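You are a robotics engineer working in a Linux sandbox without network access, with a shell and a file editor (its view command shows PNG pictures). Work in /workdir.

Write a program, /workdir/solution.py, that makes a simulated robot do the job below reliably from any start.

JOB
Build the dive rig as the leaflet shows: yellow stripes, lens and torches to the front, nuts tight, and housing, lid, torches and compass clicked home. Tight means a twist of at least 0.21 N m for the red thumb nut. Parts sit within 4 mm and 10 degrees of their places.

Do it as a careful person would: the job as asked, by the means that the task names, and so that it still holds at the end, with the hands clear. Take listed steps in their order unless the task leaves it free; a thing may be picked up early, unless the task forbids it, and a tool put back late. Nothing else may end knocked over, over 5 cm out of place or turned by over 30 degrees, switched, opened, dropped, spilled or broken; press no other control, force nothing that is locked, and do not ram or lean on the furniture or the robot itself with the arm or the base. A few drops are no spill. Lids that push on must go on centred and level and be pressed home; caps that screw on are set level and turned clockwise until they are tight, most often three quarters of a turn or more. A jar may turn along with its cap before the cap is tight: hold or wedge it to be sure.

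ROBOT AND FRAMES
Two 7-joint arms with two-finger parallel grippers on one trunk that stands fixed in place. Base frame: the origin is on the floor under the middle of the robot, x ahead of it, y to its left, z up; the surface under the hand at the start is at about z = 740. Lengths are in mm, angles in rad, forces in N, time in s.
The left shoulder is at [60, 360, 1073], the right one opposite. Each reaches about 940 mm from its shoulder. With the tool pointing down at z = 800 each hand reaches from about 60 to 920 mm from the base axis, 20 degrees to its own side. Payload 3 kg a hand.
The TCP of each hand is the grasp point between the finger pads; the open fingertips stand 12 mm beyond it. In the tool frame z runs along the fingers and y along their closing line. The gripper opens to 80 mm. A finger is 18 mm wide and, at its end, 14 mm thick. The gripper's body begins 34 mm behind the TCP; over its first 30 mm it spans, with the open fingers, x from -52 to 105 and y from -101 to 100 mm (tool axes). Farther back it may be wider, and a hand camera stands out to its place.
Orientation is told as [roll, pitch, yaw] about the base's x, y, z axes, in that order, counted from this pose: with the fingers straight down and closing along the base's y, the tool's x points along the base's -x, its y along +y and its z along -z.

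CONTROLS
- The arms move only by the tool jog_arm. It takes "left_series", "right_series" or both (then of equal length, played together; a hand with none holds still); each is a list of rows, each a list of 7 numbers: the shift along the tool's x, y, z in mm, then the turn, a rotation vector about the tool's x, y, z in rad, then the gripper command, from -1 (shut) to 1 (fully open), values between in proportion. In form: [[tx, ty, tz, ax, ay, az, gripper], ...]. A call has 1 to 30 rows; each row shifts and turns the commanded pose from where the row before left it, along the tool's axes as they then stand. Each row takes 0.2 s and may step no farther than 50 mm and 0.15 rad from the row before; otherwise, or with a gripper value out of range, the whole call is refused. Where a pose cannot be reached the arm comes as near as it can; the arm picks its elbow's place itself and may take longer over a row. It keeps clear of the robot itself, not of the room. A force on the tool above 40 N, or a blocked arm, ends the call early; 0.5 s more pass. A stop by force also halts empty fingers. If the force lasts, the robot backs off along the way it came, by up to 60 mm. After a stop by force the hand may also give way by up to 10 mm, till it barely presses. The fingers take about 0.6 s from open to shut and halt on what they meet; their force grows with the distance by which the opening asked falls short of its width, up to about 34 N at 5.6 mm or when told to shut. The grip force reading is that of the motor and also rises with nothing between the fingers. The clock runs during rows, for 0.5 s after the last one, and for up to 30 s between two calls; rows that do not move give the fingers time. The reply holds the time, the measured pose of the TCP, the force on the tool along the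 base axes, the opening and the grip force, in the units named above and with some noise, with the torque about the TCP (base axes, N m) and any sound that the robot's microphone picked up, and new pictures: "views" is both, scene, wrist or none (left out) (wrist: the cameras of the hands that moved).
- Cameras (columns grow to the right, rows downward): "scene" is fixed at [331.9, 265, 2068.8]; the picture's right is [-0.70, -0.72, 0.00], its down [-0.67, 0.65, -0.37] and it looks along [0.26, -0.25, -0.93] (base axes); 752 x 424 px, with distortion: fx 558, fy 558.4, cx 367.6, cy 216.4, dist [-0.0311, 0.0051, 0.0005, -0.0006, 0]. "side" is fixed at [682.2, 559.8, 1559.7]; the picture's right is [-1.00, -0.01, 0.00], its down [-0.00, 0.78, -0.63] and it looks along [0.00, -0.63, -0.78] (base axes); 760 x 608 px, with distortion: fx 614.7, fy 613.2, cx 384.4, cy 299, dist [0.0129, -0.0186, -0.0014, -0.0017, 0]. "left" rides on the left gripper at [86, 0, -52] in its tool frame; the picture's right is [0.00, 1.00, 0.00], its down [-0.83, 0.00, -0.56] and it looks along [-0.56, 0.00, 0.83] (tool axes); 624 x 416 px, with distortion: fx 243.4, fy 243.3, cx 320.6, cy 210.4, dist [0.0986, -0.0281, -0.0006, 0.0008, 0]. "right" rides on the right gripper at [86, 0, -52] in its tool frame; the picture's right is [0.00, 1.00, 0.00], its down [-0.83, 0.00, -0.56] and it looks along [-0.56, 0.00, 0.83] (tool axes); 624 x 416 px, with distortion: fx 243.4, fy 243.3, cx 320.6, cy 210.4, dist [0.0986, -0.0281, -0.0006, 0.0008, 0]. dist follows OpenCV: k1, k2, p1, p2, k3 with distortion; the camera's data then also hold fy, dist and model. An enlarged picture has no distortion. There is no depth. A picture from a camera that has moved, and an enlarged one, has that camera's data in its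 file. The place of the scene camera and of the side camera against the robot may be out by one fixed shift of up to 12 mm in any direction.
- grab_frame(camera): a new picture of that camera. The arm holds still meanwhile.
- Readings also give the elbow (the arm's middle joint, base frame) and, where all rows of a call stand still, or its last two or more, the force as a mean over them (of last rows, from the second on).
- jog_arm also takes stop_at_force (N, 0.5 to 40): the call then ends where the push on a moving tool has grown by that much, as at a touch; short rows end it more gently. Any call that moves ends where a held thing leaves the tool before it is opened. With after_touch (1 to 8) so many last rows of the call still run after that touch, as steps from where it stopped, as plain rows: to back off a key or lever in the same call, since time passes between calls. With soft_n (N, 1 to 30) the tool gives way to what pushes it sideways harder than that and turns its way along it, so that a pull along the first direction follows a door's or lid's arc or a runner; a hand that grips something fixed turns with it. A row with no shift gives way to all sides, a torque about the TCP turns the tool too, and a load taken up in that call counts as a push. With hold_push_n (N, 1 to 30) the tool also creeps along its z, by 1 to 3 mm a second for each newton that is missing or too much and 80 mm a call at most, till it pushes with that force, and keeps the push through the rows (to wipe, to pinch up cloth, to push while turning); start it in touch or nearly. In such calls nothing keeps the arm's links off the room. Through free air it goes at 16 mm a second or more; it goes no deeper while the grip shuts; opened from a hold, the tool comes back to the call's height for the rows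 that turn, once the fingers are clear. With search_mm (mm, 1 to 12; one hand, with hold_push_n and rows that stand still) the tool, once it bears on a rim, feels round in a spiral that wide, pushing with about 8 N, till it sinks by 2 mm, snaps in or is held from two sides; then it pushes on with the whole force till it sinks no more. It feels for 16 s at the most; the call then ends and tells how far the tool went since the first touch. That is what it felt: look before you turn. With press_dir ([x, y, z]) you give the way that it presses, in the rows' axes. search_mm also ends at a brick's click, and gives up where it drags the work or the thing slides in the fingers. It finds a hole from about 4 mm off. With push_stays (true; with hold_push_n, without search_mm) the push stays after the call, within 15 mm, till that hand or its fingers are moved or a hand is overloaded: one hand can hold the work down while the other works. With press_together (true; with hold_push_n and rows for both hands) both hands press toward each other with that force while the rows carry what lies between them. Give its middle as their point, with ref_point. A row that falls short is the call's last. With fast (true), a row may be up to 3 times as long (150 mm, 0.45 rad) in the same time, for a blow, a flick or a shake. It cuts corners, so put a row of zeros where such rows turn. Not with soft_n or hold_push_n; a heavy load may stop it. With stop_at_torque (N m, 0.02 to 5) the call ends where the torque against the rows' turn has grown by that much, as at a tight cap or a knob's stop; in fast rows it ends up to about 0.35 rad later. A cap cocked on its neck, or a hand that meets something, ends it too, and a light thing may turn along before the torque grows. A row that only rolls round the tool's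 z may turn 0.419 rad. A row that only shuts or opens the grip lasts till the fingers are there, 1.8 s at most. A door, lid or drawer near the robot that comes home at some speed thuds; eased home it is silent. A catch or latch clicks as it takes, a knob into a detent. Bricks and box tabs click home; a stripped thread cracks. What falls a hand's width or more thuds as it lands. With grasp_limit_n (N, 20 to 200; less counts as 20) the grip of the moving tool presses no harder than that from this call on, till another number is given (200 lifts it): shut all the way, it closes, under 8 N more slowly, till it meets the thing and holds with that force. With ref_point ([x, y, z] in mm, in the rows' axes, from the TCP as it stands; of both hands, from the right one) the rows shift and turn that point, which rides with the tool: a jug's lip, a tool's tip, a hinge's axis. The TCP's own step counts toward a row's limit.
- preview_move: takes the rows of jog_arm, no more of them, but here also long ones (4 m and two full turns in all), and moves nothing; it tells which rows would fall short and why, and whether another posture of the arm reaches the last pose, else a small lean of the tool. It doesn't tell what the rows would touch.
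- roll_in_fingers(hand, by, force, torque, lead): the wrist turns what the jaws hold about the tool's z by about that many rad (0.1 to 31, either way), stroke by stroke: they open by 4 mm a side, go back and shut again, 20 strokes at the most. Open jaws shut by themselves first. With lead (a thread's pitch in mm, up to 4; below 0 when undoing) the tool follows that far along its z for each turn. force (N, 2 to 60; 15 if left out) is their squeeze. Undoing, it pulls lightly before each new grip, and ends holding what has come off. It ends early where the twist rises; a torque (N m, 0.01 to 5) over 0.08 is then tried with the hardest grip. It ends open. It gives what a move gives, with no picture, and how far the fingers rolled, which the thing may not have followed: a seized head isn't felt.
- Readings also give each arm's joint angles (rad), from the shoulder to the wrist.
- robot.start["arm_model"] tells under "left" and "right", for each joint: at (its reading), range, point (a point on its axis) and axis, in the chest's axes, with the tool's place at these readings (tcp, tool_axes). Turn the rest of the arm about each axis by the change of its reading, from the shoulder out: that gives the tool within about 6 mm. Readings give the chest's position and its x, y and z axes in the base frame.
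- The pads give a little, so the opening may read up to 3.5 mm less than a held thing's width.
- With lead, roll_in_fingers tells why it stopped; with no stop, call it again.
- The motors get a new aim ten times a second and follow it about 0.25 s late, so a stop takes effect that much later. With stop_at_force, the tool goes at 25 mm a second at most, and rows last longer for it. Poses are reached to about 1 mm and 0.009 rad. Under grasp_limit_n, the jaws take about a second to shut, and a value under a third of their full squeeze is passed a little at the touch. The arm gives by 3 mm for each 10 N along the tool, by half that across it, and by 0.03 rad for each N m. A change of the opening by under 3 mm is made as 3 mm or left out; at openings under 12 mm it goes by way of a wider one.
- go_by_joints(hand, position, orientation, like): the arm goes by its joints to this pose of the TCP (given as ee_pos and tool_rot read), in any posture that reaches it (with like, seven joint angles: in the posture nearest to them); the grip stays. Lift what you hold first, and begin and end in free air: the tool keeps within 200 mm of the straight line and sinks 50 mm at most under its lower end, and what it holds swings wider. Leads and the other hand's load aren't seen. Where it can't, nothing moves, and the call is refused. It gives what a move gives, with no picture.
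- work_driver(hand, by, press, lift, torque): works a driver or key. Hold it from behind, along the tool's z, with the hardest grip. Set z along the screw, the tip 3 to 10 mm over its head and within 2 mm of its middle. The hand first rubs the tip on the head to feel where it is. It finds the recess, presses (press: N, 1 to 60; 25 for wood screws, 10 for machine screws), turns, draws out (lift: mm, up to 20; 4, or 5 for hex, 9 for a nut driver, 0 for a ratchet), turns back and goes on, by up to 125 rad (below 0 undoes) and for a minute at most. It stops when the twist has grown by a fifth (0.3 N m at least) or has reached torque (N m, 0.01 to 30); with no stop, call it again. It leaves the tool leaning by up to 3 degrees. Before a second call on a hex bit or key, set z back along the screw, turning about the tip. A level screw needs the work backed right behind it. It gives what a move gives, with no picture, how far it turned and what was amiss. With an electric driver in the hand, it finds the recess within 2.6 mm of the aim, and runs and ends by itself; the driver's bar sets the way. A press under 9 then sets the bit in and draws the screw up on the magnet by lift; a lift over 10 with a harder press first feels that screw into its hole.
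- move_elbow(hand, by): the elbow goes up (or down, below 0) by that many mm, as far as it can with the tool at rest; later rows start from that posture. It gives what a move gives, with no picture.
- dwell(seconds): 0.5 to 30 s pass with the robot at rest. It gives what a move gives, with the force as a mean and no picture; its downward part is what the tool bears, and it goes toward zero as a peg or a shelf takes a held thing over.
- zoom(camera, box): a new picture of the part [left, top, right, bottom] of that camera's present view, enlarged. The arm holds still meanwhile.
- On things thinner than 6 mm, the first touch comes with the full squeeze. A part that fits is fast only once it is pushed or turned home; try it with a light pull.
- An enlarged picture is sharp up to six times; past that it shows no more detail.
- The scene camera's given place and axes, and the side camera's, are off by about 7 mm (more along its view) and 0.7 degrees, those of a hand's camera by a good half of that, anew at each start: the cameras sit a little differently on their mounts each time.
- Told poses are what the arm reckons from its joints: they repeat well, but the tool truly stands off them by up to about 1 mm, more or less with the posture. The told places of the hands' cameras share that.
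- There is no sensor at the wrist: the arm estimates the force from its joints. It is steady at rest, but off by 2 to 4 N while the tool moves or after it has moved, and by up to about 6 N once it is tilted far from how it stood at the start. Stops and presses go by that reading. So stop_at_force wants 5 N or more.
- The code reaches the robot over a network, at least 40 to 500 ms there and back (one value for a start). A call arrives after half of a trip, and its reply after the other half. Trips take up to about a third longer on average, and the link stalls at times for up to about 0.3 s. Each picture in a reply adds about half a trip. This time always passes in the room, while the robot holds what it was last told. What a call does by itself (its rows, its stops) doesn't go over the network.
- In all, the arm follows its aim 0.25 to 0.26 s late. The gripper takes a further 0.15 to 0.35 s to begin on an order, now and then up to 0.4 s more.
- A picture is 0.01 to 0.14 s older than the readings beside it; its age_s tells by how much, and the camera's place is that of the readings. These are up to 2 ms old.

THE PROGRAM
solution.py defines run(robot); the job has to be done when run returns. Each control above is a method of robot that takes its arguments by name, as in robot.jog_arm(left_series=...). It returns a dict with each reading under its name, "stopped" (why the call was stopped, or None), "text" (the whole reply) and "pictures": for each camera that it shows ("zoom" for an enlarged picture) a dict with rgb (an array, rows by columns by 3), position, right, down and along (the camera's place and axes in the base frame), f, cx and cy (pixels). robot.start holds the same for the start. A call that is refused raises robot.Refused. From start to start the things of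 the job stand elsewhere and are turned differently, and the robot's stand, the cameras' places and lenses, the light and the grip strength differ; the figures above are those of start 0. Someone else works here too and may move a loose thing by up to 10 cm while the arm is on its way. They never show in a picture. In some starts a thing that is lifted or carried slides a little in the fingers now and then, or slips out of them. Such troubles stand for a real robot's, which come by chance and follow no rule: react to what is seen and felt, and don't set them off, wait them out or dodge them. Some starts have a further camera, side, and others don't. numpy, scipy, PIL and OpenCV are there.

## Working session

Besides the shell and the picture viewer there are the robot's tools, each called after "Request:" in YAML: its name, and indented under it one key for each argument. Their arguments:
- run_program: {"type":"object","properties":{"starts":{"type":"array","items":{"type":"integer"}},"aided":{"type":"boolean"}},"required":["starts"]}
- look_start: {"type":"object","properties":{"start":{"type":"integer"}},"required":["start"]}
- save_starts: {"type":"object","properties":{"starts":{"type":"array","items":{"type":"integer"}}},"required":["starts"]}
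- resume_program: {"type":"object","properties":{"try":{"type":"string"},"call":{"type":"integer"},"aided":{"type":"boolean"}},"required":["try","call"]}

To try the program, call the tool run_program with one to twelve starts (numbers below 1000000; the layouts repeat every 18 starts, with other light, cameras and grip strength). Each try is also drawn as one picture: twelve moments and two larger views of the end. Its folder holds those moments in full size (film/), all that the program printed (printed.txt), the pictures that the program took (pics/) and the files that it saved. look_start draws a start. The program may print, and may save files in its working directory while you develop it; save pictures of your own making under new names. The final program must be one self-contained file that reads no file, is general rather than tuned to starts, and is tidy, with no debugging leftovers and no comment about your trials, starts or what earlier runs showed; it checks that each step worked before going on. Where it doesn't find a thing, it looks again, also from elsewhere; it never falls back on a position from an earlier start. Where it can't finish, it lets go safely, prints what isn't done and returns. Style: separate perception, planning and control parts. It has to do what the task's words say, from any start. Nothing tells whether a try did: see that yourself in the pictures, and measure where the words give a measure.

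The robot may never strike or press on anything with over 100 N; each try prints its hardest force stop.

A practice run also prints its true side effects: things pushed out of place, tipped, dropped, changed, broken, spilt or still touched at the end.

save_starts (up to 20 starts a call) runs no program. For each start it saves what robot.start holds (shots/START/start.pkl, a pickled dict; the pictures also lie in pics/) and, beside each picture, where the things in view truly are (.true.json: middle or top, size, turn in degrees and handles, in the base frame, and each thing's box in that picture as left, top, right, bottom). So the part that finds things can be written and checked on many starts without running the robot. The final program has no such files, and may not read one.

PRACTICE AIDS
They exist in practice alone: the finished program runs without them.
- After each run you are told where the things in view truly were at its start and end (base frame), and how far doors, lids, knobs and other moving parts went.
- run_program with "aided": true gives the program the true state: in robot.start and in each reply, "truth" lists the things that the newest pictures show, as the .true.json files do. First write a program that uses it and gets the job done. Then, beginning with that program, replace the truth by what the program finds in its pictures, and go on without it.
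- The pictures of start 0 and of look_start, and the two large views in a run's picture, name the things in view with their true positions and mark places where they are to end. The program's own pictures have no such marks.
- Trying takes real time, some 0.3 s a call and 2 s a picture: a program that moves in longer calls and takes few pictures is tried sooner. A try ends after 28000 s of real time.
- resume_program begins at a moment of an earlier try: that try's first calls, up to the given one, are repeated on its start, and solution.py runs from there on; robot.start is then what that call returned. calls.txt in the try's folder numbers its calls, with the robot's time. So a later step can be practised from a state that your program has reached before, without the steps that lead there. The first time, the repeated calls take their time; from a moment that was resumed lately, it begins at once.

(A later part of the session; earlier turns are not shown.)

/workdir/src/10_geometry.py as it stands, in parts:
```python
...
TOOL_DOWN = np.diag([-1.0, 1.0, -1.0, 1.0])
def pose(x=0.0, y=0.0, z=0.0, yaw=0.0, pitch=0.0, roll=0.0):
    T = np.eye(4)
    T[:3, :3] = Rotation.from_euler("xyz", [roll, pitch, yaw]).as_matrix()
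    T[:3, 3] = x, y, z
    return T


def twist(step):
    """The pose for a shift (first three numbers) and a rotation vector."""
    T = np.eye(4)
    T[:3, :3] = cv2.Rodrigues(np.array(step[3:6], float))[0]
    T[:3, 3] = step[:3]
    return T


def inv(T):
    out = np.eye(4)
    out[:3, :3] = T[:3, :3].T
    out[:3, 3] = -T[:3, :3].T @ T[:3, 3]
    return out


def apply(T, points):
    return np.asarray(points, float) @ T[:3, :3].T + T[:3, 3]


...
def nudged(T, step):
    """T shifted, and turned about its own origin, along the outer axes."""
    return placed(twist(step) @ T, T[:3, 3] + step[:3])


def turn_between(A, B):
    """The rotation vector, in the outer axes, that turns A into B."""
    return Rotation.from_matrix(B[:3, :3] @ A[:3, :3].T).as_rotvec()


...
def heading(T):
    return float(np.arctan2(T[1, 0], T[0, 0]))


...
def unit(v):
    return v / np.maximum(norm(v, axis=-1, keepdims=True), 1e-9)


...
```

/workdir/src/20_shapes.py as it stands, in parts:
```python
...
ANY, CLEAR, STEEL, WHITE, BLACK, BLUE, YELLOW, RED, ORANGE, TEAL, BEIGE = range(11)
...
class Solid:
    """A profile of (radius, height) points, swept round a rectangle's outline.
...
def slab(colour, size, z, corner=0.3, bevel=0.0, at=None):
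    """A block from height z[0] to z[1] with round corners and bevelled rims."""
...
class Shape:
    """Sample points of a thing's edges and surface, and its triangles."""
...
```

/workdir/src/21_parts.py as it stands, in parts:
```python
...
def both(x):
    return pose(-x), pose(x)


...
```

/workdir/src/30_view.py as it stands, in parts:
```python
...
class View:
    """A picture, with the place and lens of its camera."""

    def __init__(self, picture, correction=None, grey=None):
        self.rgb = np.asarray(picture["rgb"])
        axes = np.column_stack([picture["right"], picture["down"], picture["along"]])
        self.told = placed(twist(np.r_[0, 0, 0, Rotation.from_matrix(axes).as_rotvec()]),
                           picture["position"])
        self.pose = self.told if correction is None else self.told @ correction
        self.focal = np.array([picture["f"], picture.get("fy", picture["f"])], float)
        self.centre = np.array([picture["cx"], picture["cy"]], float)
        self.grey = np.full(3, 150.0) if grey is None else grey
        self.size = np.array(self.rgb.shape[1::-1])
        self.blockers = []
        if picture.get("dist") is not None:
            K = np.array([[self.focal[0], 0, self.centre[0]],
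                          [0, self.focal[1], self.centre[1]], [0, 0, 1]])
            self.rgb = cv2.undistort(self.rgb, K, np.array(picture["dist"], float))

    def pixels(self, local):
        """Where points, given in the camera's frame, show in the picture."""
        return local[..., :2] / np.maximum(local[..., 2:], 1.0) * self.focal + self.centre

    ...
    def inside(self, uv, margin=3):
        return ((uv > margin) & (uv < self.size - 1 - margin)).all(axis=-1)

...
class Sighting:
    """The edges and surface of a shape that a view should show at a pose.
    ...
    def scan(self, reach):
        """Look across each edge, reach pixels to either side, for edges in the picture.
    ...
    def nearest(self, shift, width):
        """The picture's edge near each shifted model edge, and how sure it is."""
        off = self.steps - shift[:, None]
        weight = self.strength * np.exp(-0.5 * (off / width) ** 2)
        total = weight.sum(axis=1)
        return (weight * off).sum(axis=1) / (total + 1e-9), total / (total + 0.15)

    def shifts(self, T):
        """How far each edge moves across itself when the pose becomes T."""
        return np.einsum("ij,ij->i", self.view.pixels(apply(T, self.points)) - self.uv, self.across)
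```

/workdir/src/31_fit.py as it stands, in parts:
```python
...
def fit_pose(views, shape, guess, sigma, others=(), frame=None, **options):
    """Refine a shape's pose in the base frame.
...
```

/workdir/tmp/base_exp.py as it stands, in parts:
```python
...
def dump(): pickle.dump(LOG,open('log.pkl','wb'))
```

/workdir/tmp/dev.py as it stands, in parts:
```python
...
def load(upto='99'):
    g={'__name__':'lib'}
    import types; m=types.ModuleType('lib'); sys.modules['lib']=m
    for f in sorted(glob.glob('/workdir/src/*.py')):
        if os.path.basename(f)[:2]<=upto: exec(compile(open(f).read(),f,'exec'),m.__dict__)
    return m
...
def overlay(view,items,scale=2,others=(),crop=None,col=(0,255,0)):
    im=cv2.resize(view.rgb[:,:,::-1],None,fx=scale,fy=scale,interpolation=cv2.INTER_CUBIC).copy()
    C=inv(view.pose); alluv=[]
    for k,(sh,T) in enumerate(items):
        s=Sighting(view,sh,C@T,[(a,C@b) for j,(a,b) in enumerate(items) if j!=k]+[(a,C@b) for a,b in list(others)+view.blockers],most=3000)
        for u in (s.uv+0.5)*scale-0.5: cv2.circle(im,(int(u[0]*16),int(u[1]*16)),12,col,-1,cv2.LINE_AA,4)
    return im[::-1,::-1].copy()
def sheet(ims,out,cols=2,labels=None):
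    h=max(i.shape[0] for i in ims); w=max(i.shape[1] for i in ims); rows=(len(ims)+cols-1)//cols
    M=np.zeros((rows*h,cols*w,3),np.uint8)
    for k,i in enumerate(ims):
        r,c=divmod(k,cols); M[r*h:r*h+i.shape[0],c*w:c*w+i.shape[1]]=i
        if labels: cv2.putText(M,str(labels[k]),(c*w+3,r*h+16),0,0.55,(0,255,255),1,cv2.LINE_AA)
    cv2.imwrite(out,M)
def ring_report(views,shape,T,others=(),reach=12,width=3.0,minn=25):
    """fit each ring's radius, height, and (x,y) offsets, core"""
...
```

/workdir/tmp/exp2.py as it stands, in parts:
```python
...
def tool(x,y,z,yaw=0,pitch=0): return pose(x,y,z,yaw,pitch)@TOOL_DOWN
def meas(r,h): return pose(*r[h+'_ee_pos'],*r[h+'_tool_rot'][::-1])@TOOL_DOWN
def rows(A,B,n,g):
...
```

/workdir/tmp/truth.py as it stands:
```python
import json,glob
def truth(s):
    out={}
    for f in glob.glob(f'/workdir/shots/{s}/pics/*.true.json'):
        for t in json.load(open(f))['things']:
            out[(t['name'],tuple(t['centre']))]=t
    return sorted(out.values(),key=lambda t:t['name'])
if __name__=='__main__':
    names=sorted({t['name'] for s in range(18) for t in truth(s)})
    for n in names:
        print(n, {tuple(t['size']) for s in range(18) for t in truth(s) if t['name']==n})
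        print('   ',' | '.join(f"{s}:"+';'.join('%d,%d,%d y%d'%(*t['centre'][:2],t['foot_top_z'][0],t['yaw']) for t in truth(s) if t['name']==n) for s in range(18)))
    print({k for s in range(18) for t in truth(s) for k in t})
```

```bash
cd /workdir; cat > tmp/t9.py <<'EOF'
import sys; sys.path.insert(0,'tmp')
from dev import *
from scipy.optimize import least_squares
MOUNT=pose(86.4,0,-52,pi/2,0,-0.5975)
class Lines:
    def __init__(self,segs,n=14):
        P=[];T=[];Cc=[];tag=[]
        for k,(a,b,c) in enumerate(segs):
            a,b=np.array(a,float),np.array(b,float); m=max(int(norm(b-a)/0.8),4)
            P.append(np.linspace(a,b,m)); T.append(np.tile(unit(b-a),(m,1))); Cc.append(np.tile(c,(m,1))); tag+= [k]*m
        self.edge=np.concatenate(P); self.tangent=np.concatenate(T); self.edge_colours=np.concatenate(Cc); self.tag=np.array(tag)
        self.left=self.right=np.tile([1,0,-1.],(len(self.edge),1)); self.crease=np.ones(len(self.edge),bool)
        self.surface=self.normal=self.facing=np.zeros((0,3)); self.colour=np.zeros(0,int); self.triangles=np.zeros((0,3,3)); self.opaque=np.zeros(0,bool)
        self.middle=np.zeros(3); self.radius=40
SEG=np.array([[[9,1.5,10.85],[9,8.3,10.85]],[[9,9.15,9.8],[9,9.2,-3.5]],[[7,8.2,-4.5],[-7,8.25,-4.35]],[[-9,7.4,-4.3],[-9,.9,-4.15]],[[-9,0,-3.2],[-9,0,1.5]],
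   [[8.6,16.4,-5.8],[8.6,28.5,-24]],[[8.6,9.2,-6.2],[8.6,17,-18.5]],[[-8.6,8.5,-6.2],[-8.6,13.5,-16.5]]],float)
def model(S,w,use):
    out=[]
    for k,(a,b) in enumerate(S):
        if k not in use: continue
        c=(ANY,BLACK) if k<5 else (ANY,ANY)
        o=np.array([0,w/2,0]); out.append((a+o,b+o,c)); out.append(((b+o)*[1,-1,1],(a+o)*[1,-1,1],c))
    return Lines(out)
cams={}
for d in ['010_start0']+[f'011_start{s}' for s in [1,2,4,8,9,11,12,14,16,17]]:
    for n,h,p,r in pickle.load(open(f'runs/{d}/log.pkl','rb')):
        if n[:4]=='fing':
            v=View(p); v.grey=np.percentile(v.rgb.reshape(-1,3),70,axis=0); cams.setdefault((d,h),[]).append((v,r[h+'_width']))
def calib(views,S,use=range(8),x0=np.zeros(6),search=True):
    M=[model(S,w,use) for v,w in views]
    return fit(lambda x:[(v,m,inv(MOUNT@twist(x+x0)),[]) for (v,w),m in zip(views,M)],np.array([3,3,6,.008,.008,.008])*(1 if search else 3),search=search)
if __name__=='__main__':
    X={}
    for key,views in cams.items():
        f=calib(views,SEG,range(5)); X[key]=f.x; print(key,f.x[:3].round(1),(f.x[3:]*1e3).round(1),round(f.edges,2))
    pickle.dump(X,open('tmp/fx.pkl','wb'))
    ims=[]
    for key in list(cams)[:4]:
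        v,w=cams[key][0]; v.pose=MOUNT@twist(X[key]); ims.append(overlay(v,[(model(SEG,w,range(8)),np.eye(4))],1.3)[:330])
    sheet(ims,'tmp/m1.png')
EOF
python tmp/t9.py
```

```text
('010_start0', 'left') [3.3 1.7 6.8] [-3.5 -2.1 -0.1] 0.95
('010_start0', 'right') [ 0.2 -1.8 10. ] [0.2 2.1 2.5] 0.99
('011_start1', 'left') [ 2.1 -3.2  3.1] [-1.   7.   4.5] 0.96
('011_start1', 'right') [-4.  -2.1  6.8] [-5.8  8.4  7.7] 0.95
('011_start2', 'left') [-0.1  1.3 -4. ] [-5.2 -1.1  4.3] 0.91
('011_start2', 'right') [-0.4 -0.2  5.3] [-4.5 -0.6  0.5] 0.94
('011_start4', 'left') [ 0.7 -1.9  4.6] [-1.9 -4.9 -3.5] 0.97
('011_start4', 'right') [-2.3 -0.3  2.8] [-3.7  2.7  5.9] 0.97
('011_start8', 'left') [ 0.9 -0.3 -3.1] [-5.8  2.9 -3.1] 0.94
('011_start8', 'right') [5.5 4.7 5.5] [-2.8  8.4  2.3] 0.93
('011_start9', 'left') [ 0.2 -2.3  3.7] [-2.9  2.  -5.1] 0.95
('011_start9', 'right') [-2.2  4.2  5.5] [-6.2  3.7  0.6] 0.94
('011_start11', 'left') [-3.1  0.2 15.3] [-2.3  0.1 -1.6] 0.98
('011_start11', 'right') [ 4.  -5.   1.7] [ 1.3  0.4 -6. ] 0.99
('011_start12', 'left') [-4.4  0.2 -0.3] [-3.3 -5.5  3. ] 0.97
('011_start12', 'right') [ 1.8 -7.5  7.5] [3.6 8.5 5. ] 0.98
('011_start14', 'left') [-3.2  0.4  8.4] [-2.8  0.   3.4] 0.96
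('011_start14', 'right') [ 0.5  0.7 -1.3] [-3.7 -1.  -3.6] 0.93
('011_start16', 'left') [-4.  -3.4 -7.7] [-2.7  2.6  2.6] 0.97
('011_start16', 'right') [-4.9 -0.4  1.8] [-4.6  3.5  2.8] 0.94
('011_start17', 'left') [-2.  -1.2 -0.4] [-4.3 -3.4  3.2] 0.95
('011_start17', 'right') [ 1.8 -1.4 -4.4] [-3.1  2.8  3.6] 0.94
```

View /workdir/tmp/m1.png

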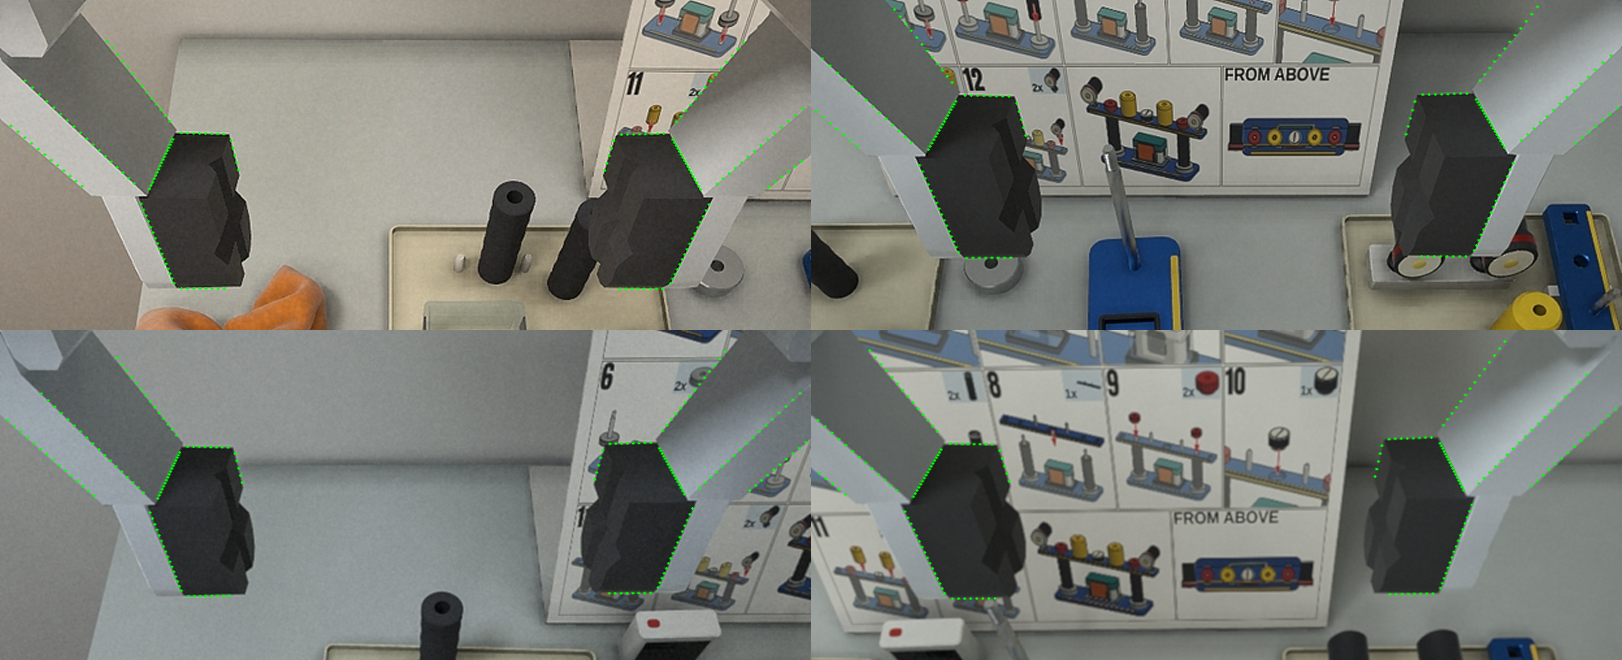

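```bash
cd /workdir; cat > tmp/t10.py <<'EOF'
import sys; sys.path.insert(0,'tmp')
from t9 import *
from truth import truth
import scipy.sparse as sp
X=pickle.load(open('tmp/fx.pkl','rb'))
def meas(r,h): return pose(*r[h+'_ee_pos'],*r[h+'_tool_rot'][::-1])@TOOL_DOWN
print([ (w0,w1) for (v0,w0),(v1,w1) in cams.values()])
base={};BV={}
for d in {k[0] for k in cams}:
    s=int(d.split('start')[1]); t=[t for t in truth(s) if 'rig base' in t['name']][0]
    base[d]=pose(*t['centre'][:2],740,np.radians(t['yaw']))
    for n,h,p,r in pickle.load(open(f'runs/{d}/log.pkl','rb')):
        if (n,h) in (('zoom1','left'),('zoom0','right'),('wide0','left'),('wide1','right')):
            v=View(p); v.grey=np.percentile(v.rgb.reshape(-1,3),60,axis=0); v.tool=meas(r,h); BV.setdefault((d,h),[]).append(v)
keys=list(cams); ds=sorted(base); NS=SEG.size
# parameters: segs | per cam 6+2 | per start 4
S=SEG.copy(); C={k:np.r_[X[k],0,0] for k in keys}; B={d:np.zeros(4) for d in ds}
def bp(d,b): return base[d]@pose(*b)
for it in range(6):
    n=NS+8*len(keys)+4*len(ds); H=np.zeros((n,n)); g=np.zeros(n); res={}
    for i,k in enumerate(keys):
        c=C[k]; ci=NS+8*i
        for j,(v,w) in enumerate(cams[k]):
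            w=(w+(60,20)[j])/2
            m=model(S,w+c[6+j],range(8)); T=inv(MOUNT@twist(c[:6])); s=Sighting(v,m,T,most=2000); s.scan(8)
            off,wt=s.nearest(np.zeros(len(s.uv)),2.0 if it<2 else 1.2)
            J=np.zeros((len(off),n))
            for q in range(6): J[:,ci+q]=s.shifts(inv(MOUNT@twist(c[:6]+1e-4*np.eye(6)[q])))/1e-4
            tag=m.tag[s.index]; sg=np.where(tag%2,-1,1); seg=tag//2
            D=np.column_stack([((v.pixels(apply(T,s.points+.01*e))-s.uv)*s.across).sum(1)/.01 for e in np.eye(3)]); D[:,1]*=sg
            J[:,ci+6+j]=D[:,1]/2
            P=s.points*np.c_[np.ones(len(sg)),sg,np.ones(len(sg))]-[0,(w+c[6+j])/2,0]
            u=((P-S[seg,0])*(S[seg,1]-S[seg,0])).sum(1)/((S[seg,1]-S[seg,0])**2).sum(1)
            for e in range(3): J[np.arange(len(u)),seg*6+e]=(1-u)*D[:,e]; J[np.arange(len(u)),seg*6+3+e]=u*D[:,e]
            W=wt/0.6**2; H+=J.T@(J*W[:,None]); g+=J.T@(W*off)
            for q in range(8):
                for sgn in (1,-1):
                    mm=(seg==q)&(sg==sgn)&(wt>.4)
                    if mm.sum()>3: res.setdefault(q,[]).append(off[mm].mean())
        di=NS+8*len(keys)+4*ds.index(k[0]); b=B[k[0]]
        for v in BV[k]:
            if it==0:
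                v.pose=v.tool@MOUNT@twist(c[:6]); v.f=fit_pose([v],SHAPES['base'],base[k[0]],[2,2,2,.005,.005,.01])
                v.rel=inv(v.pose)@v.f.pose
            if v.f.edges<.6 or v.f.count<150: continue
            s=Sighting(v,SHAPES['base'],v.rel); s.scan(7); off,wt=s.nearest(np.zeros(len(s.uv)),1.0)
            f=lambda c,b,e=np.zeros(6):s.shifts(inv(v.tool@twist(e)@MOUNT@twist(c[:6]))@bp(k[0],b))
            s0=f(c,b); J=np.zeros((len(off),n))
            for q in range(6): J[:,ci+q]=(f(c+1e-4*np.eye(8)[q],b)-s0)/1e-4
            for q in range(4): J[:,di+q]=(f(c,b+1e-4*np.eye(4)[q])-s0)/1e-4
            E=np.column_stack([(f(c,b,1e-4*e)-s0)/1e-4 for e in np.eye(6)]); W=wt/1.5**2
            A=np.linalg.inv(E.T@(E*W[:,None])+np.diag(1/np.array([.5,.5,.5,.001,.001,.001])**2)); JE=J.T@(E*W[:,None])
            H+=J.T@(J*W[:,None])-JE@A@JE.T; g+=J.T@(W*(off-s0))-JE@A@(E.T@(W*(off-s0)))
    x=np.r_[(S-SEG).ravel(),np.concatenate([C[k] for k in keys]),np.concatenate([B[d] for d in ds])]
    sig=np.r_[np.tile([.3,.6,.6],NS//3),np.tile([3,3,6,.008,.008,.008,.15,.15],len(keys)),np.tile([.35,.35,.05,.006],len(ds))]
    dx=np.linalg.solve(H+np.diag(1/sig**2),g-x/sig**2); x+=dx
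    S=SEG+x[:NS].reshape(SEG.shape); C={k:x[NS+8*i:NS+8*i+8] for i,k in enumerate(keys)}; B={d:x[NS+8*len(keys)+4*i:][:4] for i,d in enumerate(ds)}
print({q:(round(np.mean(r),2),round(np.std(r),2),len(r)) for q,r in res.items()}); print(S.round(2).tolist())
A=np.array([C[k] for k in keys])*[1,1,1,1e3,1e3,1e3,1,1]; print('mean',A.mean(0).round(2),'std',A.std(0).round(2))
pickle.dump((S,C,B),open('tmp/ba.pkl','wb'))
for use in (range(4),range(5),range(8)):
    E=np.array([(inv(twist(C[k][:6]))@twist(calib([(v,(w+w0)/2) for (v,w),w0 in zip(cams[k],(60,20))],S,use).x)) for k in keys])
    R=Rotation.from_matrix(E[:,:3,:3]).as_rotvec()*1e3; tip=apply(inv(MOUNT),[0,0,10]); e=np.array([apply(T,tip)-tip for T in E])
    print(use,'rot rms',np.sqrt((R**2).mean(0)).round(1),'at tip',np.sqrt((e**2).mean(0)).round(2))
EOF
python tmp/t10.py
```

```text
[(60.0, 20.4), (60.0, 19.8), (60.0, 20.1), (60.0, 19.8), (60.0, 20.3), (60.0, 20.1), (60.1, 19.7), (60.1, 19.7), (59.8, 20.1), (59.8, 19.7), (60.0, 20.4), (60.0, 20.2), (60.1, 19.8), (60.1, 20.3), (60.1, 20.0), (60.1, 20.0), (59.9, 20.3), (59.9, 19.6), (60.1, 20.0), (60.1, 20.5), (60.1, 19.9), (60.1, 20.4)]
{0: (np.float64(-0.01), np.float64(0.23), 88), 1: (np.float64(0.0), np.float64(0.18), 88), 2: (np.float64(-0.0), np.float64(0.08), 88), 3: (np.float64(-0.0), np.float64(0.1), 88), 4: (np.float64(0.02), np.float64(0.25), 84), 5: (np.float64(-0.0), np.float64(0.17), 86), 6: (np.float64(0.0), np.float64(0.19), 88), 7: (np.float64(0.0), np.float64(0.1), 86)}
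[[[7.79, 1.57, 11.55], [7.89, 8.37, 11.61]], [[8.64, 9.35, 9.79], [8.75, 9.35, -3.51]], [[7.0, 7.93, -4.59], [-7.0, 7.91, -4.62]], [[-8.73, 7.42, -4.24], [-8.62, 0.93, -4.12]], [[-9.09, 0.17, -3.22], [-9.31, 0.16, 1.43]], [[8.89, 16.33, -5.76], [10.27, 27.14, -24.29]], [[8.99, 8.91, -6.25], [9.95, 16.09, -18.61]], [[-9.13, 8.72, -5.91], [-9.87, 14.29, -15.67]]]
mean [-0.39 -0.63  3.23 -0.93  1.11  1.1  -0.04  0.03] std [2.93 2.7  5.23 3.07 4.65 3.76 0.13 0.14]
range(0, 4) rot rms [3.1 1.5 0.7] at tip [0.01 0.08 0.14]
range(0, 5) rot rms [3.  1.6 0.6] at tip [0.01 0.08 0.14]
range(0, 8) rot rms [1.3 0.8 0.5] at tip [0.01 0.08 0.14]
```

```bash
cd /workdir; cat > tmp/t11.py <<'EOF'
import sys; sys.path.insert(0,'tmp')
from t9 import *
from truth import truth
S,C,B=pickle.load(open('tmp/ba.pkl','rb'))
def meas(r,h): return pose(*r[h+'_ee_pos'],*r[h+'_tool_rot'][::-1])@TOOL_DOWN
for k in cams:
    d,hh=k; x=calib([(v,(w+w0)/2) for (v,w),w0 in zip(cams[k],(60,20))],S).x
    s=int(d.split('start')[1]); t=[t for t in truth(s) if 'rig base' in t['name']][0]; T=pose(*t['centre'][:2],740,np.radians(t['yaw'])); o=''
    for n,h,p,r in pickle.load(open(f'runs/{d}/log.pkl','rb')):
        if h==hh and (n,h) in (('zoom1','left'),('zoom0','right'),('wide1','left'),('wide0','right')):
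            v=View(p); v.grey=np.percentile(v.rgb.reshape(-1,3),60,axis=0); v.pose=meas(r,h)@MOUNT@twist(x)
            f=fit_pose([v],SHAPES['base'],T,[3,3,3,.01,.01,.01]); o+=' | %s %s e%.2f'%(n[0],(f.pose[:3,3]-T[:3,3]).round(1),f.edges)
    print(s,hh[0],'%5.1f'%x[2],o)
EOF
python tmp/t11.py
```

```text
0 l   6.9  | w [ 0.5  1.8 -0.4] e0.66 | z [ 1.5  1.5 -0.2] e0.76
0 r  10.1  | w [-0.1  0.3 -2.4] e0.65 | z [-0.4 -0.1 -0.2] e0.73
1 l   3.2  | w [-0.6 -1.2 -0.3] e0.65 | z [-0.3 -0.6  0.9] e0.71
1 r   7.0  | w [-1.4 -1.1 -1.9] e0.63 | z [-0.9 -0.6 -1.2] e0.69
2 l  -3.9  | w [-0.1  0.7 -0.7] e0.61 | z [-0.1  1.2  0.5] e0.69
2 r   5.4  | w [-0.6 -1.2 -1.6] e0.65 | z [-0.6 -0.8 -0.1] e0.66
4 l   4.7  | w [ 0.6 -0.6 -1.3] e0.67 | z [ 1.  -0.4  0.3] e0.64
4 r   2.8  | w [-1.9  1.  -0.2] e0.65 | z [-1.6  0.8  2.4] e0.68
8 l  -2.9  | w [ 1.5 -1.1 -0.4] e0.68 | z [ 1.6 -0.5  1. ] e0.76
8 r   5.7  | w [-0.8 -0.7 -1.2] e0.67 | z [-0.5  0.  -0.4] e0.72
9 l   3.7  | w [ 0.3 -0.5 -1.7] e0.67 | z [ 0.7 -0.5 -0.7] e0.61
9 r   5.7  | w [-0.4  0.6  0.5] e0.65 | z [-0.2  0.9  1.4] e0.72
11 l  15.4  | w [-0.8 -0.1 -0.7] e0.63 | z [ 0.3 -0.8 -0.7] e0.71
11 r   1.9  | w [-1.6 -0.7 -1.9] e0.62 | z [-1.4 -0.6 -0.4] e0.72
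12 l  -0.2  | w [-1.1  0.3  1.1] e0.64 | z [-0.7  0.7  1.4] e0.74
12 r   7.6  | w [-2.3  0.6 -2.5] e0.58 | z [-2.2  0.6 -1.4] e0.66
14 l   8.4  | w [ 0.4 -1.1 -0.4] e0.65 | z [ 0.6 -0.8  1.3] e0.72
14 r  -1.4  | w [ 0.5 -1.5  0. ] e0.64 | z [ 0.8 -1.   0.5] e0.72
16 l  -7.3  | w [-0.9 -0.3 -1.1] e0.67 | z [-0.8  0.6  1.3] e0.77
16 r   1.8  | w [-2.  -0.9 -1.1] e0.63 | z [-1.5 -0.4 -1.1] e0.60
17 l  -0.4  | w [ 0.6 -0.5 -1.1] e0.65 | z [0.8 0.4 1.2] e0.72
17 r  -4.1  | w [-2.3 -0.3 -0.7] e0.64 | z [-1.9  0.2  0.5] e0.71
```

```bash
cd /workdir; python - <<'EOF'
import re
s=open('src/30_view.py').read()
a=s.index('    def __init__(self, picture, correction'); b=s.index('        self.focal =')
s=s[:a]+'''    def __init__(self, picture, place=None, grey=None):
        self.rgb = np.asarray(picture["rgb"])
        self.pose = place
'''+s[b:]
s=s.replace("self.grey = np.full(3, 150.0) if grey is None else grey","self.grey = np.percentile(self.rgb[::4, ::4], 70, axis=(0, 1)) if grey is None else grey")
open('src/30_view.py','w').write(s)
EOF
cat >> src/20_shapes.py <<'EOF'


class Wire:
    """Straight edges, each a (start, end, colour to its right), seen from one side."""

    def __init__(self, lines, facing):
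        counts = [max(int(norm(b - a) / 0.8), 4) for a, b, _ in lines]
        self.edge = np.concatenate([np.linspace(a, b, n) for (a, b, _), n in zip(lines, counts)])
        self.tangent = np.repeat([unit(b - a) for a, b, _ in lines], counts, axis=0)
        self.edge_colours = np.repeat([(ANY, colour) for _, _, colour in lines], counts, axis=0)
        self.left = self.right = np.tile(facing, (len(self.edge), 1))
        self.crease = np.ones(len(self.edge), bool)
        self.surface = self.normal = self.facing = np.zeros((0, 3))
        self.triangles, self.opaque = np.zeros((0, 3, 3)), np.zeros(0, bool)
        self.colour, self.middle, self.radius = np.zeros(0, int), np.zeros(3), 0.0
EOF
cat > src/22_hand.py <<'EOF'


# The hand, in the tool frame.

CAMERA_MOUNT = pose(86.4, 0, -52, yaw=pi / 2, roll=-0.5975)

# Edges of the pad and of the link of one finger, with y from the pad's face.
FINGER_EDGES = np.array([
    [[7.79, 1.57, 11.55], [7.89, 8.37, 11.61]], [[8.64, 9.35, 9.79], [8.75, 9.35, -3.51]],
    [[7.00, 7.93, -4.59], [-7.00, 7.91, -4.62]], [[-8.73, 7.42, -4.24], [-8.62, 0.93, -4.12]],
    [[-9.09, 0.17, -3.22], [-9.31, 0.16, 1.43]], [[8.89, 16.33, -5.76], [10.27, 27.14, -24.29]],
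    [[8.99, 8.91, -6.25], [9.95, 16.09, -18.61]], [[-9.13, 8.72, -5.91], [-9.87, 14.29, -15.67]]])
PAD_EDGES = 5


def finger_wire(opening):
    lines = []
    for number, (a, b) in enumerate(FINGER_EDGES + [0, opening / 2, 0]):
        colour = BLACK if number < PAD_EDGES else ANY
        lines += [(a, b, colour), (b * [1, -1, 1], a * [1, -1, 1], colour)]
    return Wire(lines, [1.0, 0.0, -1.0])
EOF
cat >> tmp/dev.py <<'EOF'
from truth import truth
def meas(r,h): return pose(*r[h+'_ee_pos'],*r[h+'_tool_rot'][::-1])@TOOL_DOWN
@lru_cache(None)
def run8():
    S,C,B=pickle.load(open('/workdir/tmp/ba.pkl','rb')); out={}
    for n,h,p,r in pickle.load(open('/workdir/runs/008_start0/log.pkl','rb')):
        if h+'_ee_pos' not in r: continue
        v=View(p,meas(r,h)@CAMERA_MOUNT@twist(C['010_start0',h][:6]),np.array({'left':[185,187,178.],'right':[135,140,138.]}[h])); v.hand=h; v.name=n; out.setdefault(n.rsplit('_',1)[0],[]).append(v)
    return out
def crop(view,items,size=310,margin=1.15,draw=True,centre=None,half=None,gamma=.7):
    sh,T=items[0]; C=inv(view.pose)
    uv=view.pixels(apply(C@T,sh.edge)); uv=uv[view.inside(uv)]
    c=(uv.min(0)+uv.max(0))/2; h=(uv.max(0)-uv.min(0)).max()/2*margin; k=size/2/h
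    M=np.array([[-k,0,size/2+k*c[0]],[0,-k,size/2+k*c[1]]]); im=cv2.warpAffine((255*(view.rgb[:,:,::-1]/255.)**gamma).astype(np.uint8),M,(size,size),flags=cv2.INTER_CUBIC)
    if draw:
      for j,(sh,T) in enumerate(items):
        s=Sighting(view,sh,C@T,[(a,C@b) for i,(a,b) in enumerate(items) if i!=j]+[(a,C@b) for a,b in view.blockers],most=3000)
        for u in s.uv@M[:,:2].T+M[:,2]: cv2.circle(im,(int(u[0]*16),int(u[1]*16)),12,(0,255,0),-1,cv2.LINE_AA,4)
    return im
EOF
cat > tmp/t12.py <<'EOF'
import sys; sys.path.insert(0,'tmp')
from dev import *
G=dict(housing=pose(751,285,744,-pi/2),camera=pose(685,285,744,-pi/2),lid=pose(634,274,744,pi/2),filter=pose(635,173,746,-pi/2),weight=pose(737,151,744),grip=pose(811,202,744),
 torch=pose(819,-263,748,-pi/2),nut=pose(673,-257,744),compass=pose(615,-291,744,-pi/2),float=pose(754,-348,744),bar=pose(723,-407,754),barend=pose(723,-407,754))
R=run8(); ims=[]
for name in sys.argv[2:]:
    sh=SHAPES[name.replace('end','')]; V=R[name]; rd=name in('weight','grip','nut','float')
    f=fit_pose(V,sh,G[name],[2,2,0,0,0,0 if rd else .02]); print(name,f.pose[:3,3].round(1),round(np.degrees(heading(f.pose)),1),'e %.2f c %.2f'%(f.edges,f.colours))
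    if 'r' in sys.argv[1]: ring_report(V,sh,f.pose)
    ims+=[crop(v,[(sh,f.pose)],400,draw='d' in sys.argv[1]) for v in V]
sheet(ims,'tmp/m1.png',4)
EOF
python - <<'EOF'
import sys; sys.path.insert(0,'/workdir/tmp')
from dev import *
for k,V in run8().items(): print(k,[(v.hand[0],int(v.focal[0]),int(np.percentile(v.rgb[...,1],60))) for v in V]) if k[:4]!='base' else 0
EOF
python tmp/t12.py n housing camera lid filter
```

```text
pre [('r', 462, 85)]
held [('r', 429, 116)]
torch [('r', 1088, 127), ('r', 1086, 144), ('r', 1087, 159), ('r', 1090, 148)]
nut [('r', 1520, 140), ('r', 1521, 159), ('r', 1516, 158), ('r', 1527, 117)]
compass [('r', 1516, 131), ('r', 1521, 151), ('r', 1520, 153), ('r', 1523, 126)]
float [('r', 1345, 134), ('r', 1341, 133), ('r', 1344, 127), ('r', 1345, 124)]
bar [('r', 497, 120), ('r', 496, 141), ('r', 496, 139), ('r', 499, 127)]
barend [('r', 1019, 122), ('r', 1015, 146), ('r', 1016, 133), ('r', 1015, 147)]
tray2 [('r', 402, 138), ('r', 402, 142), ('r', 402, 141), ('r', 403, 140)]
housing [('l', 1129, 163), ('l', 1133, 169), ('l', 1139, 180), ('l', 1134, 180)]
camera [('l', 1259, 157), ('l', 1252, 187), ('l', 1252, 178), ('l', 1259, 178)]
lid [('l', 1259, 166), ('l', 1258, 150), ('l', 1258, 163), ('l', 1253, 207)]
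filter [('l', 1266, 196), ('l', 1269, 189), ('l', 1269, 206), ('l', 1263, 188)]
weight [('l', 1662, 190), ('l', 1656, 197), ('l', 1666, 188), ('l', 1645, 158)]
grip [('l', 982, 176), ('l', 980, 179), ('l', 980, 178), ('l', 964, 180)]
tray1 [('l', 402, 184), ('l', 402, 174), ('l', 403, 192), ('l', 395, 201)]
housing [752.2 286.6 744. ] -90.3 e 0.39 c 0.98
camera [684. 287. 744.] -90.1 e 0.35 c 0.84
lid [632.4 277.1 744. ] 89.0 e 0.30 c 0.90
filter [634.3 175.  746. ] -90.2 e 0.38 c 0.83
```

View /workdir/tmp/m1.png

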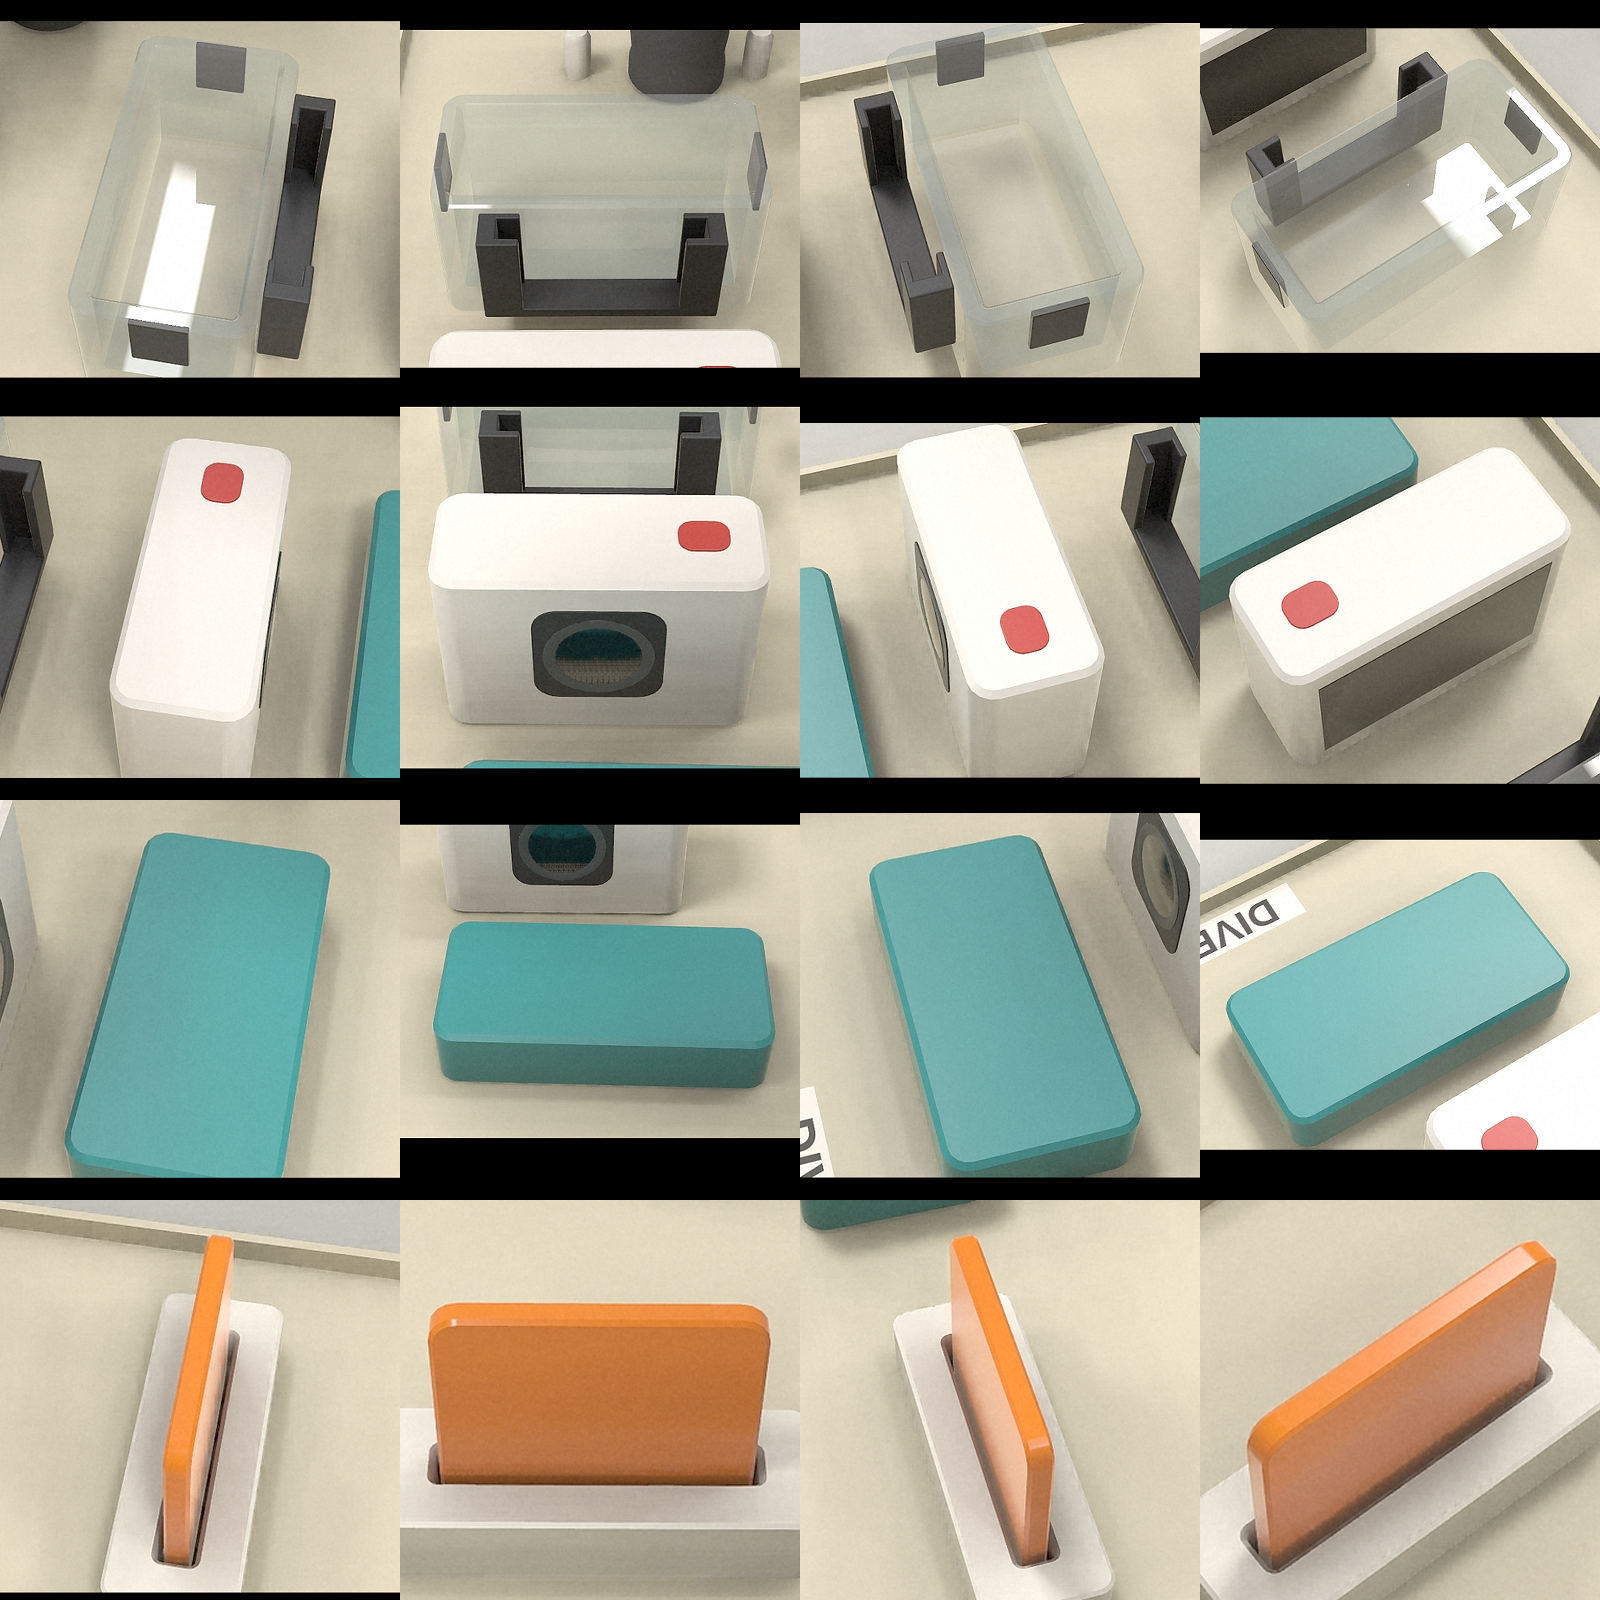

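```bash
cd /workdir; cat > tmp/dims.py <<'EOF'
import sys; sys.path.insert(0,'/workdir/tmp')
from dev import *
def shrink(v,f):
    k=f/v.focal[0]
    if k>=1: return v
    rgb=cv2.resize(v.rgb,None,fx=k,fy=k,interpolation=cv2.INTER_AREA)
    w=View(dict(rgb=rgb,f=f,cx=(v.centre[0]+.5)*k-.5,cy=(v.centre[1]+.5)*k-.5),v.pose,v.grey); w.blockers=v.blockers; return w
def fit_dims(make,P,views,T,round_=False,fixed=(),f=650,others=(),sig=1.5,spacing=1.0,psig=(.7,.7,.5,.003,.003,.003),quiet=False,widths=(5,4,3,2.5,2,1.5,1.2,1,1,1)):
    views=[shrink(v,f) for v in views]; names=[k for k in P if k not in fixed]; P0=dict(P); P=dict(P)
    build=lambda P:Shape(make(type('p',(),P)),spacing)
    sh=build(P); Ts=[]
    mid=lambda T:pose(*apply(T,sh.middle))
    for v in views: Ts.append(fit_pose([v],sh,T,[2,2,.3,0,0,0 if round_ else .015],others=[(a,T@b) for a,b in others]).pose)
    n=len(names); N=n+6*len(views)
    for wd in widths:
        sh=build(P); D=[]
        for k in names:
            for e in (1e-3,-1e-3):
                s2=build({**P,k:P[k]+e})
                if len(s2.edge)==len(sh.edge): break
            D.append((s2.edge-sh.edge)/e)
        H=np.zeros((N,N)); g=np.zeros(N); ws=[]
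        for i,v in enumerate(views):
            C=inv(v.pose); s=Sighting(v,sh,C@Ts[i],[(a,C@Ts[i]@b) for a,b in others]+[(a,C@b) for a,b in v.blockers],most=4000)
            if len(s.uv)<5: continue
            s.scan(int(3*wd)+3); off,w=s.nearest(np.zeros(len(s.uv)),wd); ws.append(w.mean()/.85)
            J=np.zeros((len(w),N))
            for j,d in enumerate(D): J[:,j]=((v.pixels(apply(C@Ts[i],s.points+1e-3*d[s.index]))-s.uv)*s.across).sum(1)/1e-3
            for j in range(6): J[:,n+6*i+j]=s.shifts(C@nudged(Ts[i],1e-4*np.eye(6)[j]))/1e-4
            w=w*.3; H+=J.T@(J*w[:,None]); g+=J.T@(w*off)
        H[range(n),range(n)]+=1/sig**2; g[:n]-=np.array([P[k]-P0[k] for k in names])/sig**2
        E=np.array([np.r_[t[:3,3]-T[:3,3],turn_between(T,t)] for t in Ts]); W=1/np.array(psig)**2; m=len(views)
        for j in range(6):
            idx=n+6*np.arange(m)+j; A=(np.eye(m)-(1/m*.99 if j in(0,1) or (j==5 and not round_) else 0))*W[j]
            H[np.ix_(idx,idx)]+=A; g[idx]-=A@E[:,j]
        dx=np.linalg.solve(H,g); sd=np.sqrt(np.diag(np.linalg.inv(H)))
        for j,k in enumerate(names): P[k]+=dx[j]
        Ts=[nudged(t,dx[n+6*i:n+6*i+6]) for i,t in enumerate(Ts)]
    print(' '.join('%s=%.2f%s'%(k,P[k],'?' if sd[j]>.5 else '') for j,k in enumerate(names)),'| agree',np.round(ws,2))
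    if not quiet: print('   pos',np.mean([t[:3,3] for t in Ts],0).round(1),'sd',np.std([t[:3,3] for t in Ts],0).round(2))
    return build(P),Ts,P
EOF
cat > tmp/t13.py <<'EOF'
from dims import *
R=run8(); ims=[]
def go(name,make,P,T,**k):
    print(name); sh,Ts,P=fit_dims(make,P,R[name],T,**k)
    ims.extend(crop(v,[(sh,t)],400) for v,t in list(zip(R[name],Ts))[1::2])
go('housing',lambda p:[Solid(CLEAR,[(p.r,0),(p.r,p.H-p.b),(p.r-p.b,p.H),(p.r-p.w1,p.H),(p.r-p.w2,p.H-p.d),(p.r-p.w2,p.fl)],(p.L/2-p.r,p.W/2-p.r),ends='loop'),
  *[slab(BLACK,(p.x1-p.x0,p.y1-p.y0),(p.z0,p.z1),at=T@pose(y=-(p.y0+p.y1)/2)) for T in both((p.x0+p.x1)/2)],
  slab(BLACK,(2*p.x0,p.y1-p.y0),(p.z0,p.z2),at=pose(y=-(p.y0+p.y1)/2)),
  *[slab(BLACK,(p.pt,p.pw),(p.p0,p.p1),.2,at=T) for T in both(p.px)]],
  dict(r=5,H=38,b=.6,w1=3,w2=4,d=1.5,fl=3,L=76,W=38,x0=18,x1=26,y0=19,y1=28,z0=9,z1=34,z2=12,pt=1,pw=12,p0=24,p1=35,px=38),pose(752,286.5,744,-pi/2),fixed=('r','H','b'))
go('camera',lambda p:[slab(WHITE,(p.L,p.W),(0,p.H),p.r,p.b),slab(RED,(p.bl,p.bw),(p.H-.1,p.H+.3),3.4,at=pose(p.bx,p.by)),
  slab(BLACK,(p.ll,p.lh),(p.W/2-.1,p.W/2+.3),4,at=pose(p.lx,z=p.lz)@FORWARD),slab(BLACK,(p.sl,p.sh),(-p.W/2-.2,-p.W/2+.1),at=pose(z=p.sz)@FORWARD)],
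  dict(L=64,W=26,H=44,r=5,b=1,bl=10,bw=8,bx=20,by=0,ll=26,lh=26,lx=0,lz=23,sl=50,sh=32,sz=22),pose(685,286.5,744,-pi/2))
go('lid',lambda p:[slab(TEAL,(p.L,p.W),(0,p.H),p.r,p.b)],dict(L=76,W=38,H=16,r=5,b=1),pose(633,276,744,np.radians(89)))
go('filter',lambda p:[slab(ORANGE,(p.L,p.H),(-p.t/2,p.t/2),p.r,at=pose(z=p.H/2)@FORWARD),slab(WHITE,(p.hl,p.hw),(-2,p.hh),2),Solid(ANY,[(1.5,p.hh),(1.5,p.hh-1)],(p.sl/2-1.5,p.sw/2-1.5),ends='hole')],
   dict(L=44,H=40,t=4,r=3,hl=64,hw=18,hh=12,sl=48,sw=7),pose(634.5,174.5,746,-pi/2))
sheet(ims,'tmp/m1.png',4)
EOF
python tmp/t13.py
```

```text
housing
w1=3.63 w2=3.54 d=0.03 fl=2.77 L=74.99 W=37.56 x0=17.89 x1=26.54 y0=18.80 y1=27.94 z0=10.68 z1=35.73 z2=12.99 pt=1.00? pw=11.73 p0=22.44 p1=36.61 px=37.46 | agree [0.69 0.83 0.81 0.78]
   pos [752.1 286.7 743.5] sd [0.76 0.8  0.32]
camera
L=62.81 W=25.70 H=41.48 r=4.66 b=0.03 bl=9.96 bw=7.82 bx=20.16 by=0.19 ll=25.40 lh=25.52 lx=0.16 lz=22.70 sl=51.41 sh=30.67 sz=21.35 | agree [0.92 0.94 0.82 0.88]
   pos [683.9 287.7 743.8] sd [0.53 0.74 0.48]
lid
L=73.81 W=36.20 H=14.55 r=4.36 b=0.03 | agree [0.94 0.95 0.95 0.81]
   pos [632.5 276.2 743.8] sd [1.4  0.23 1.04]
filter
L=42.28 H=42.36 t=3.67 r=3.79 hl=59.80 hw=21.33 hh=13.22 sl=45.71 sw=7.17 | agree [0.92 0.95 0.86 0.8 ]
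   pos [633.7 174.6 745.1] sd [2.11 1.93 0.22]
```

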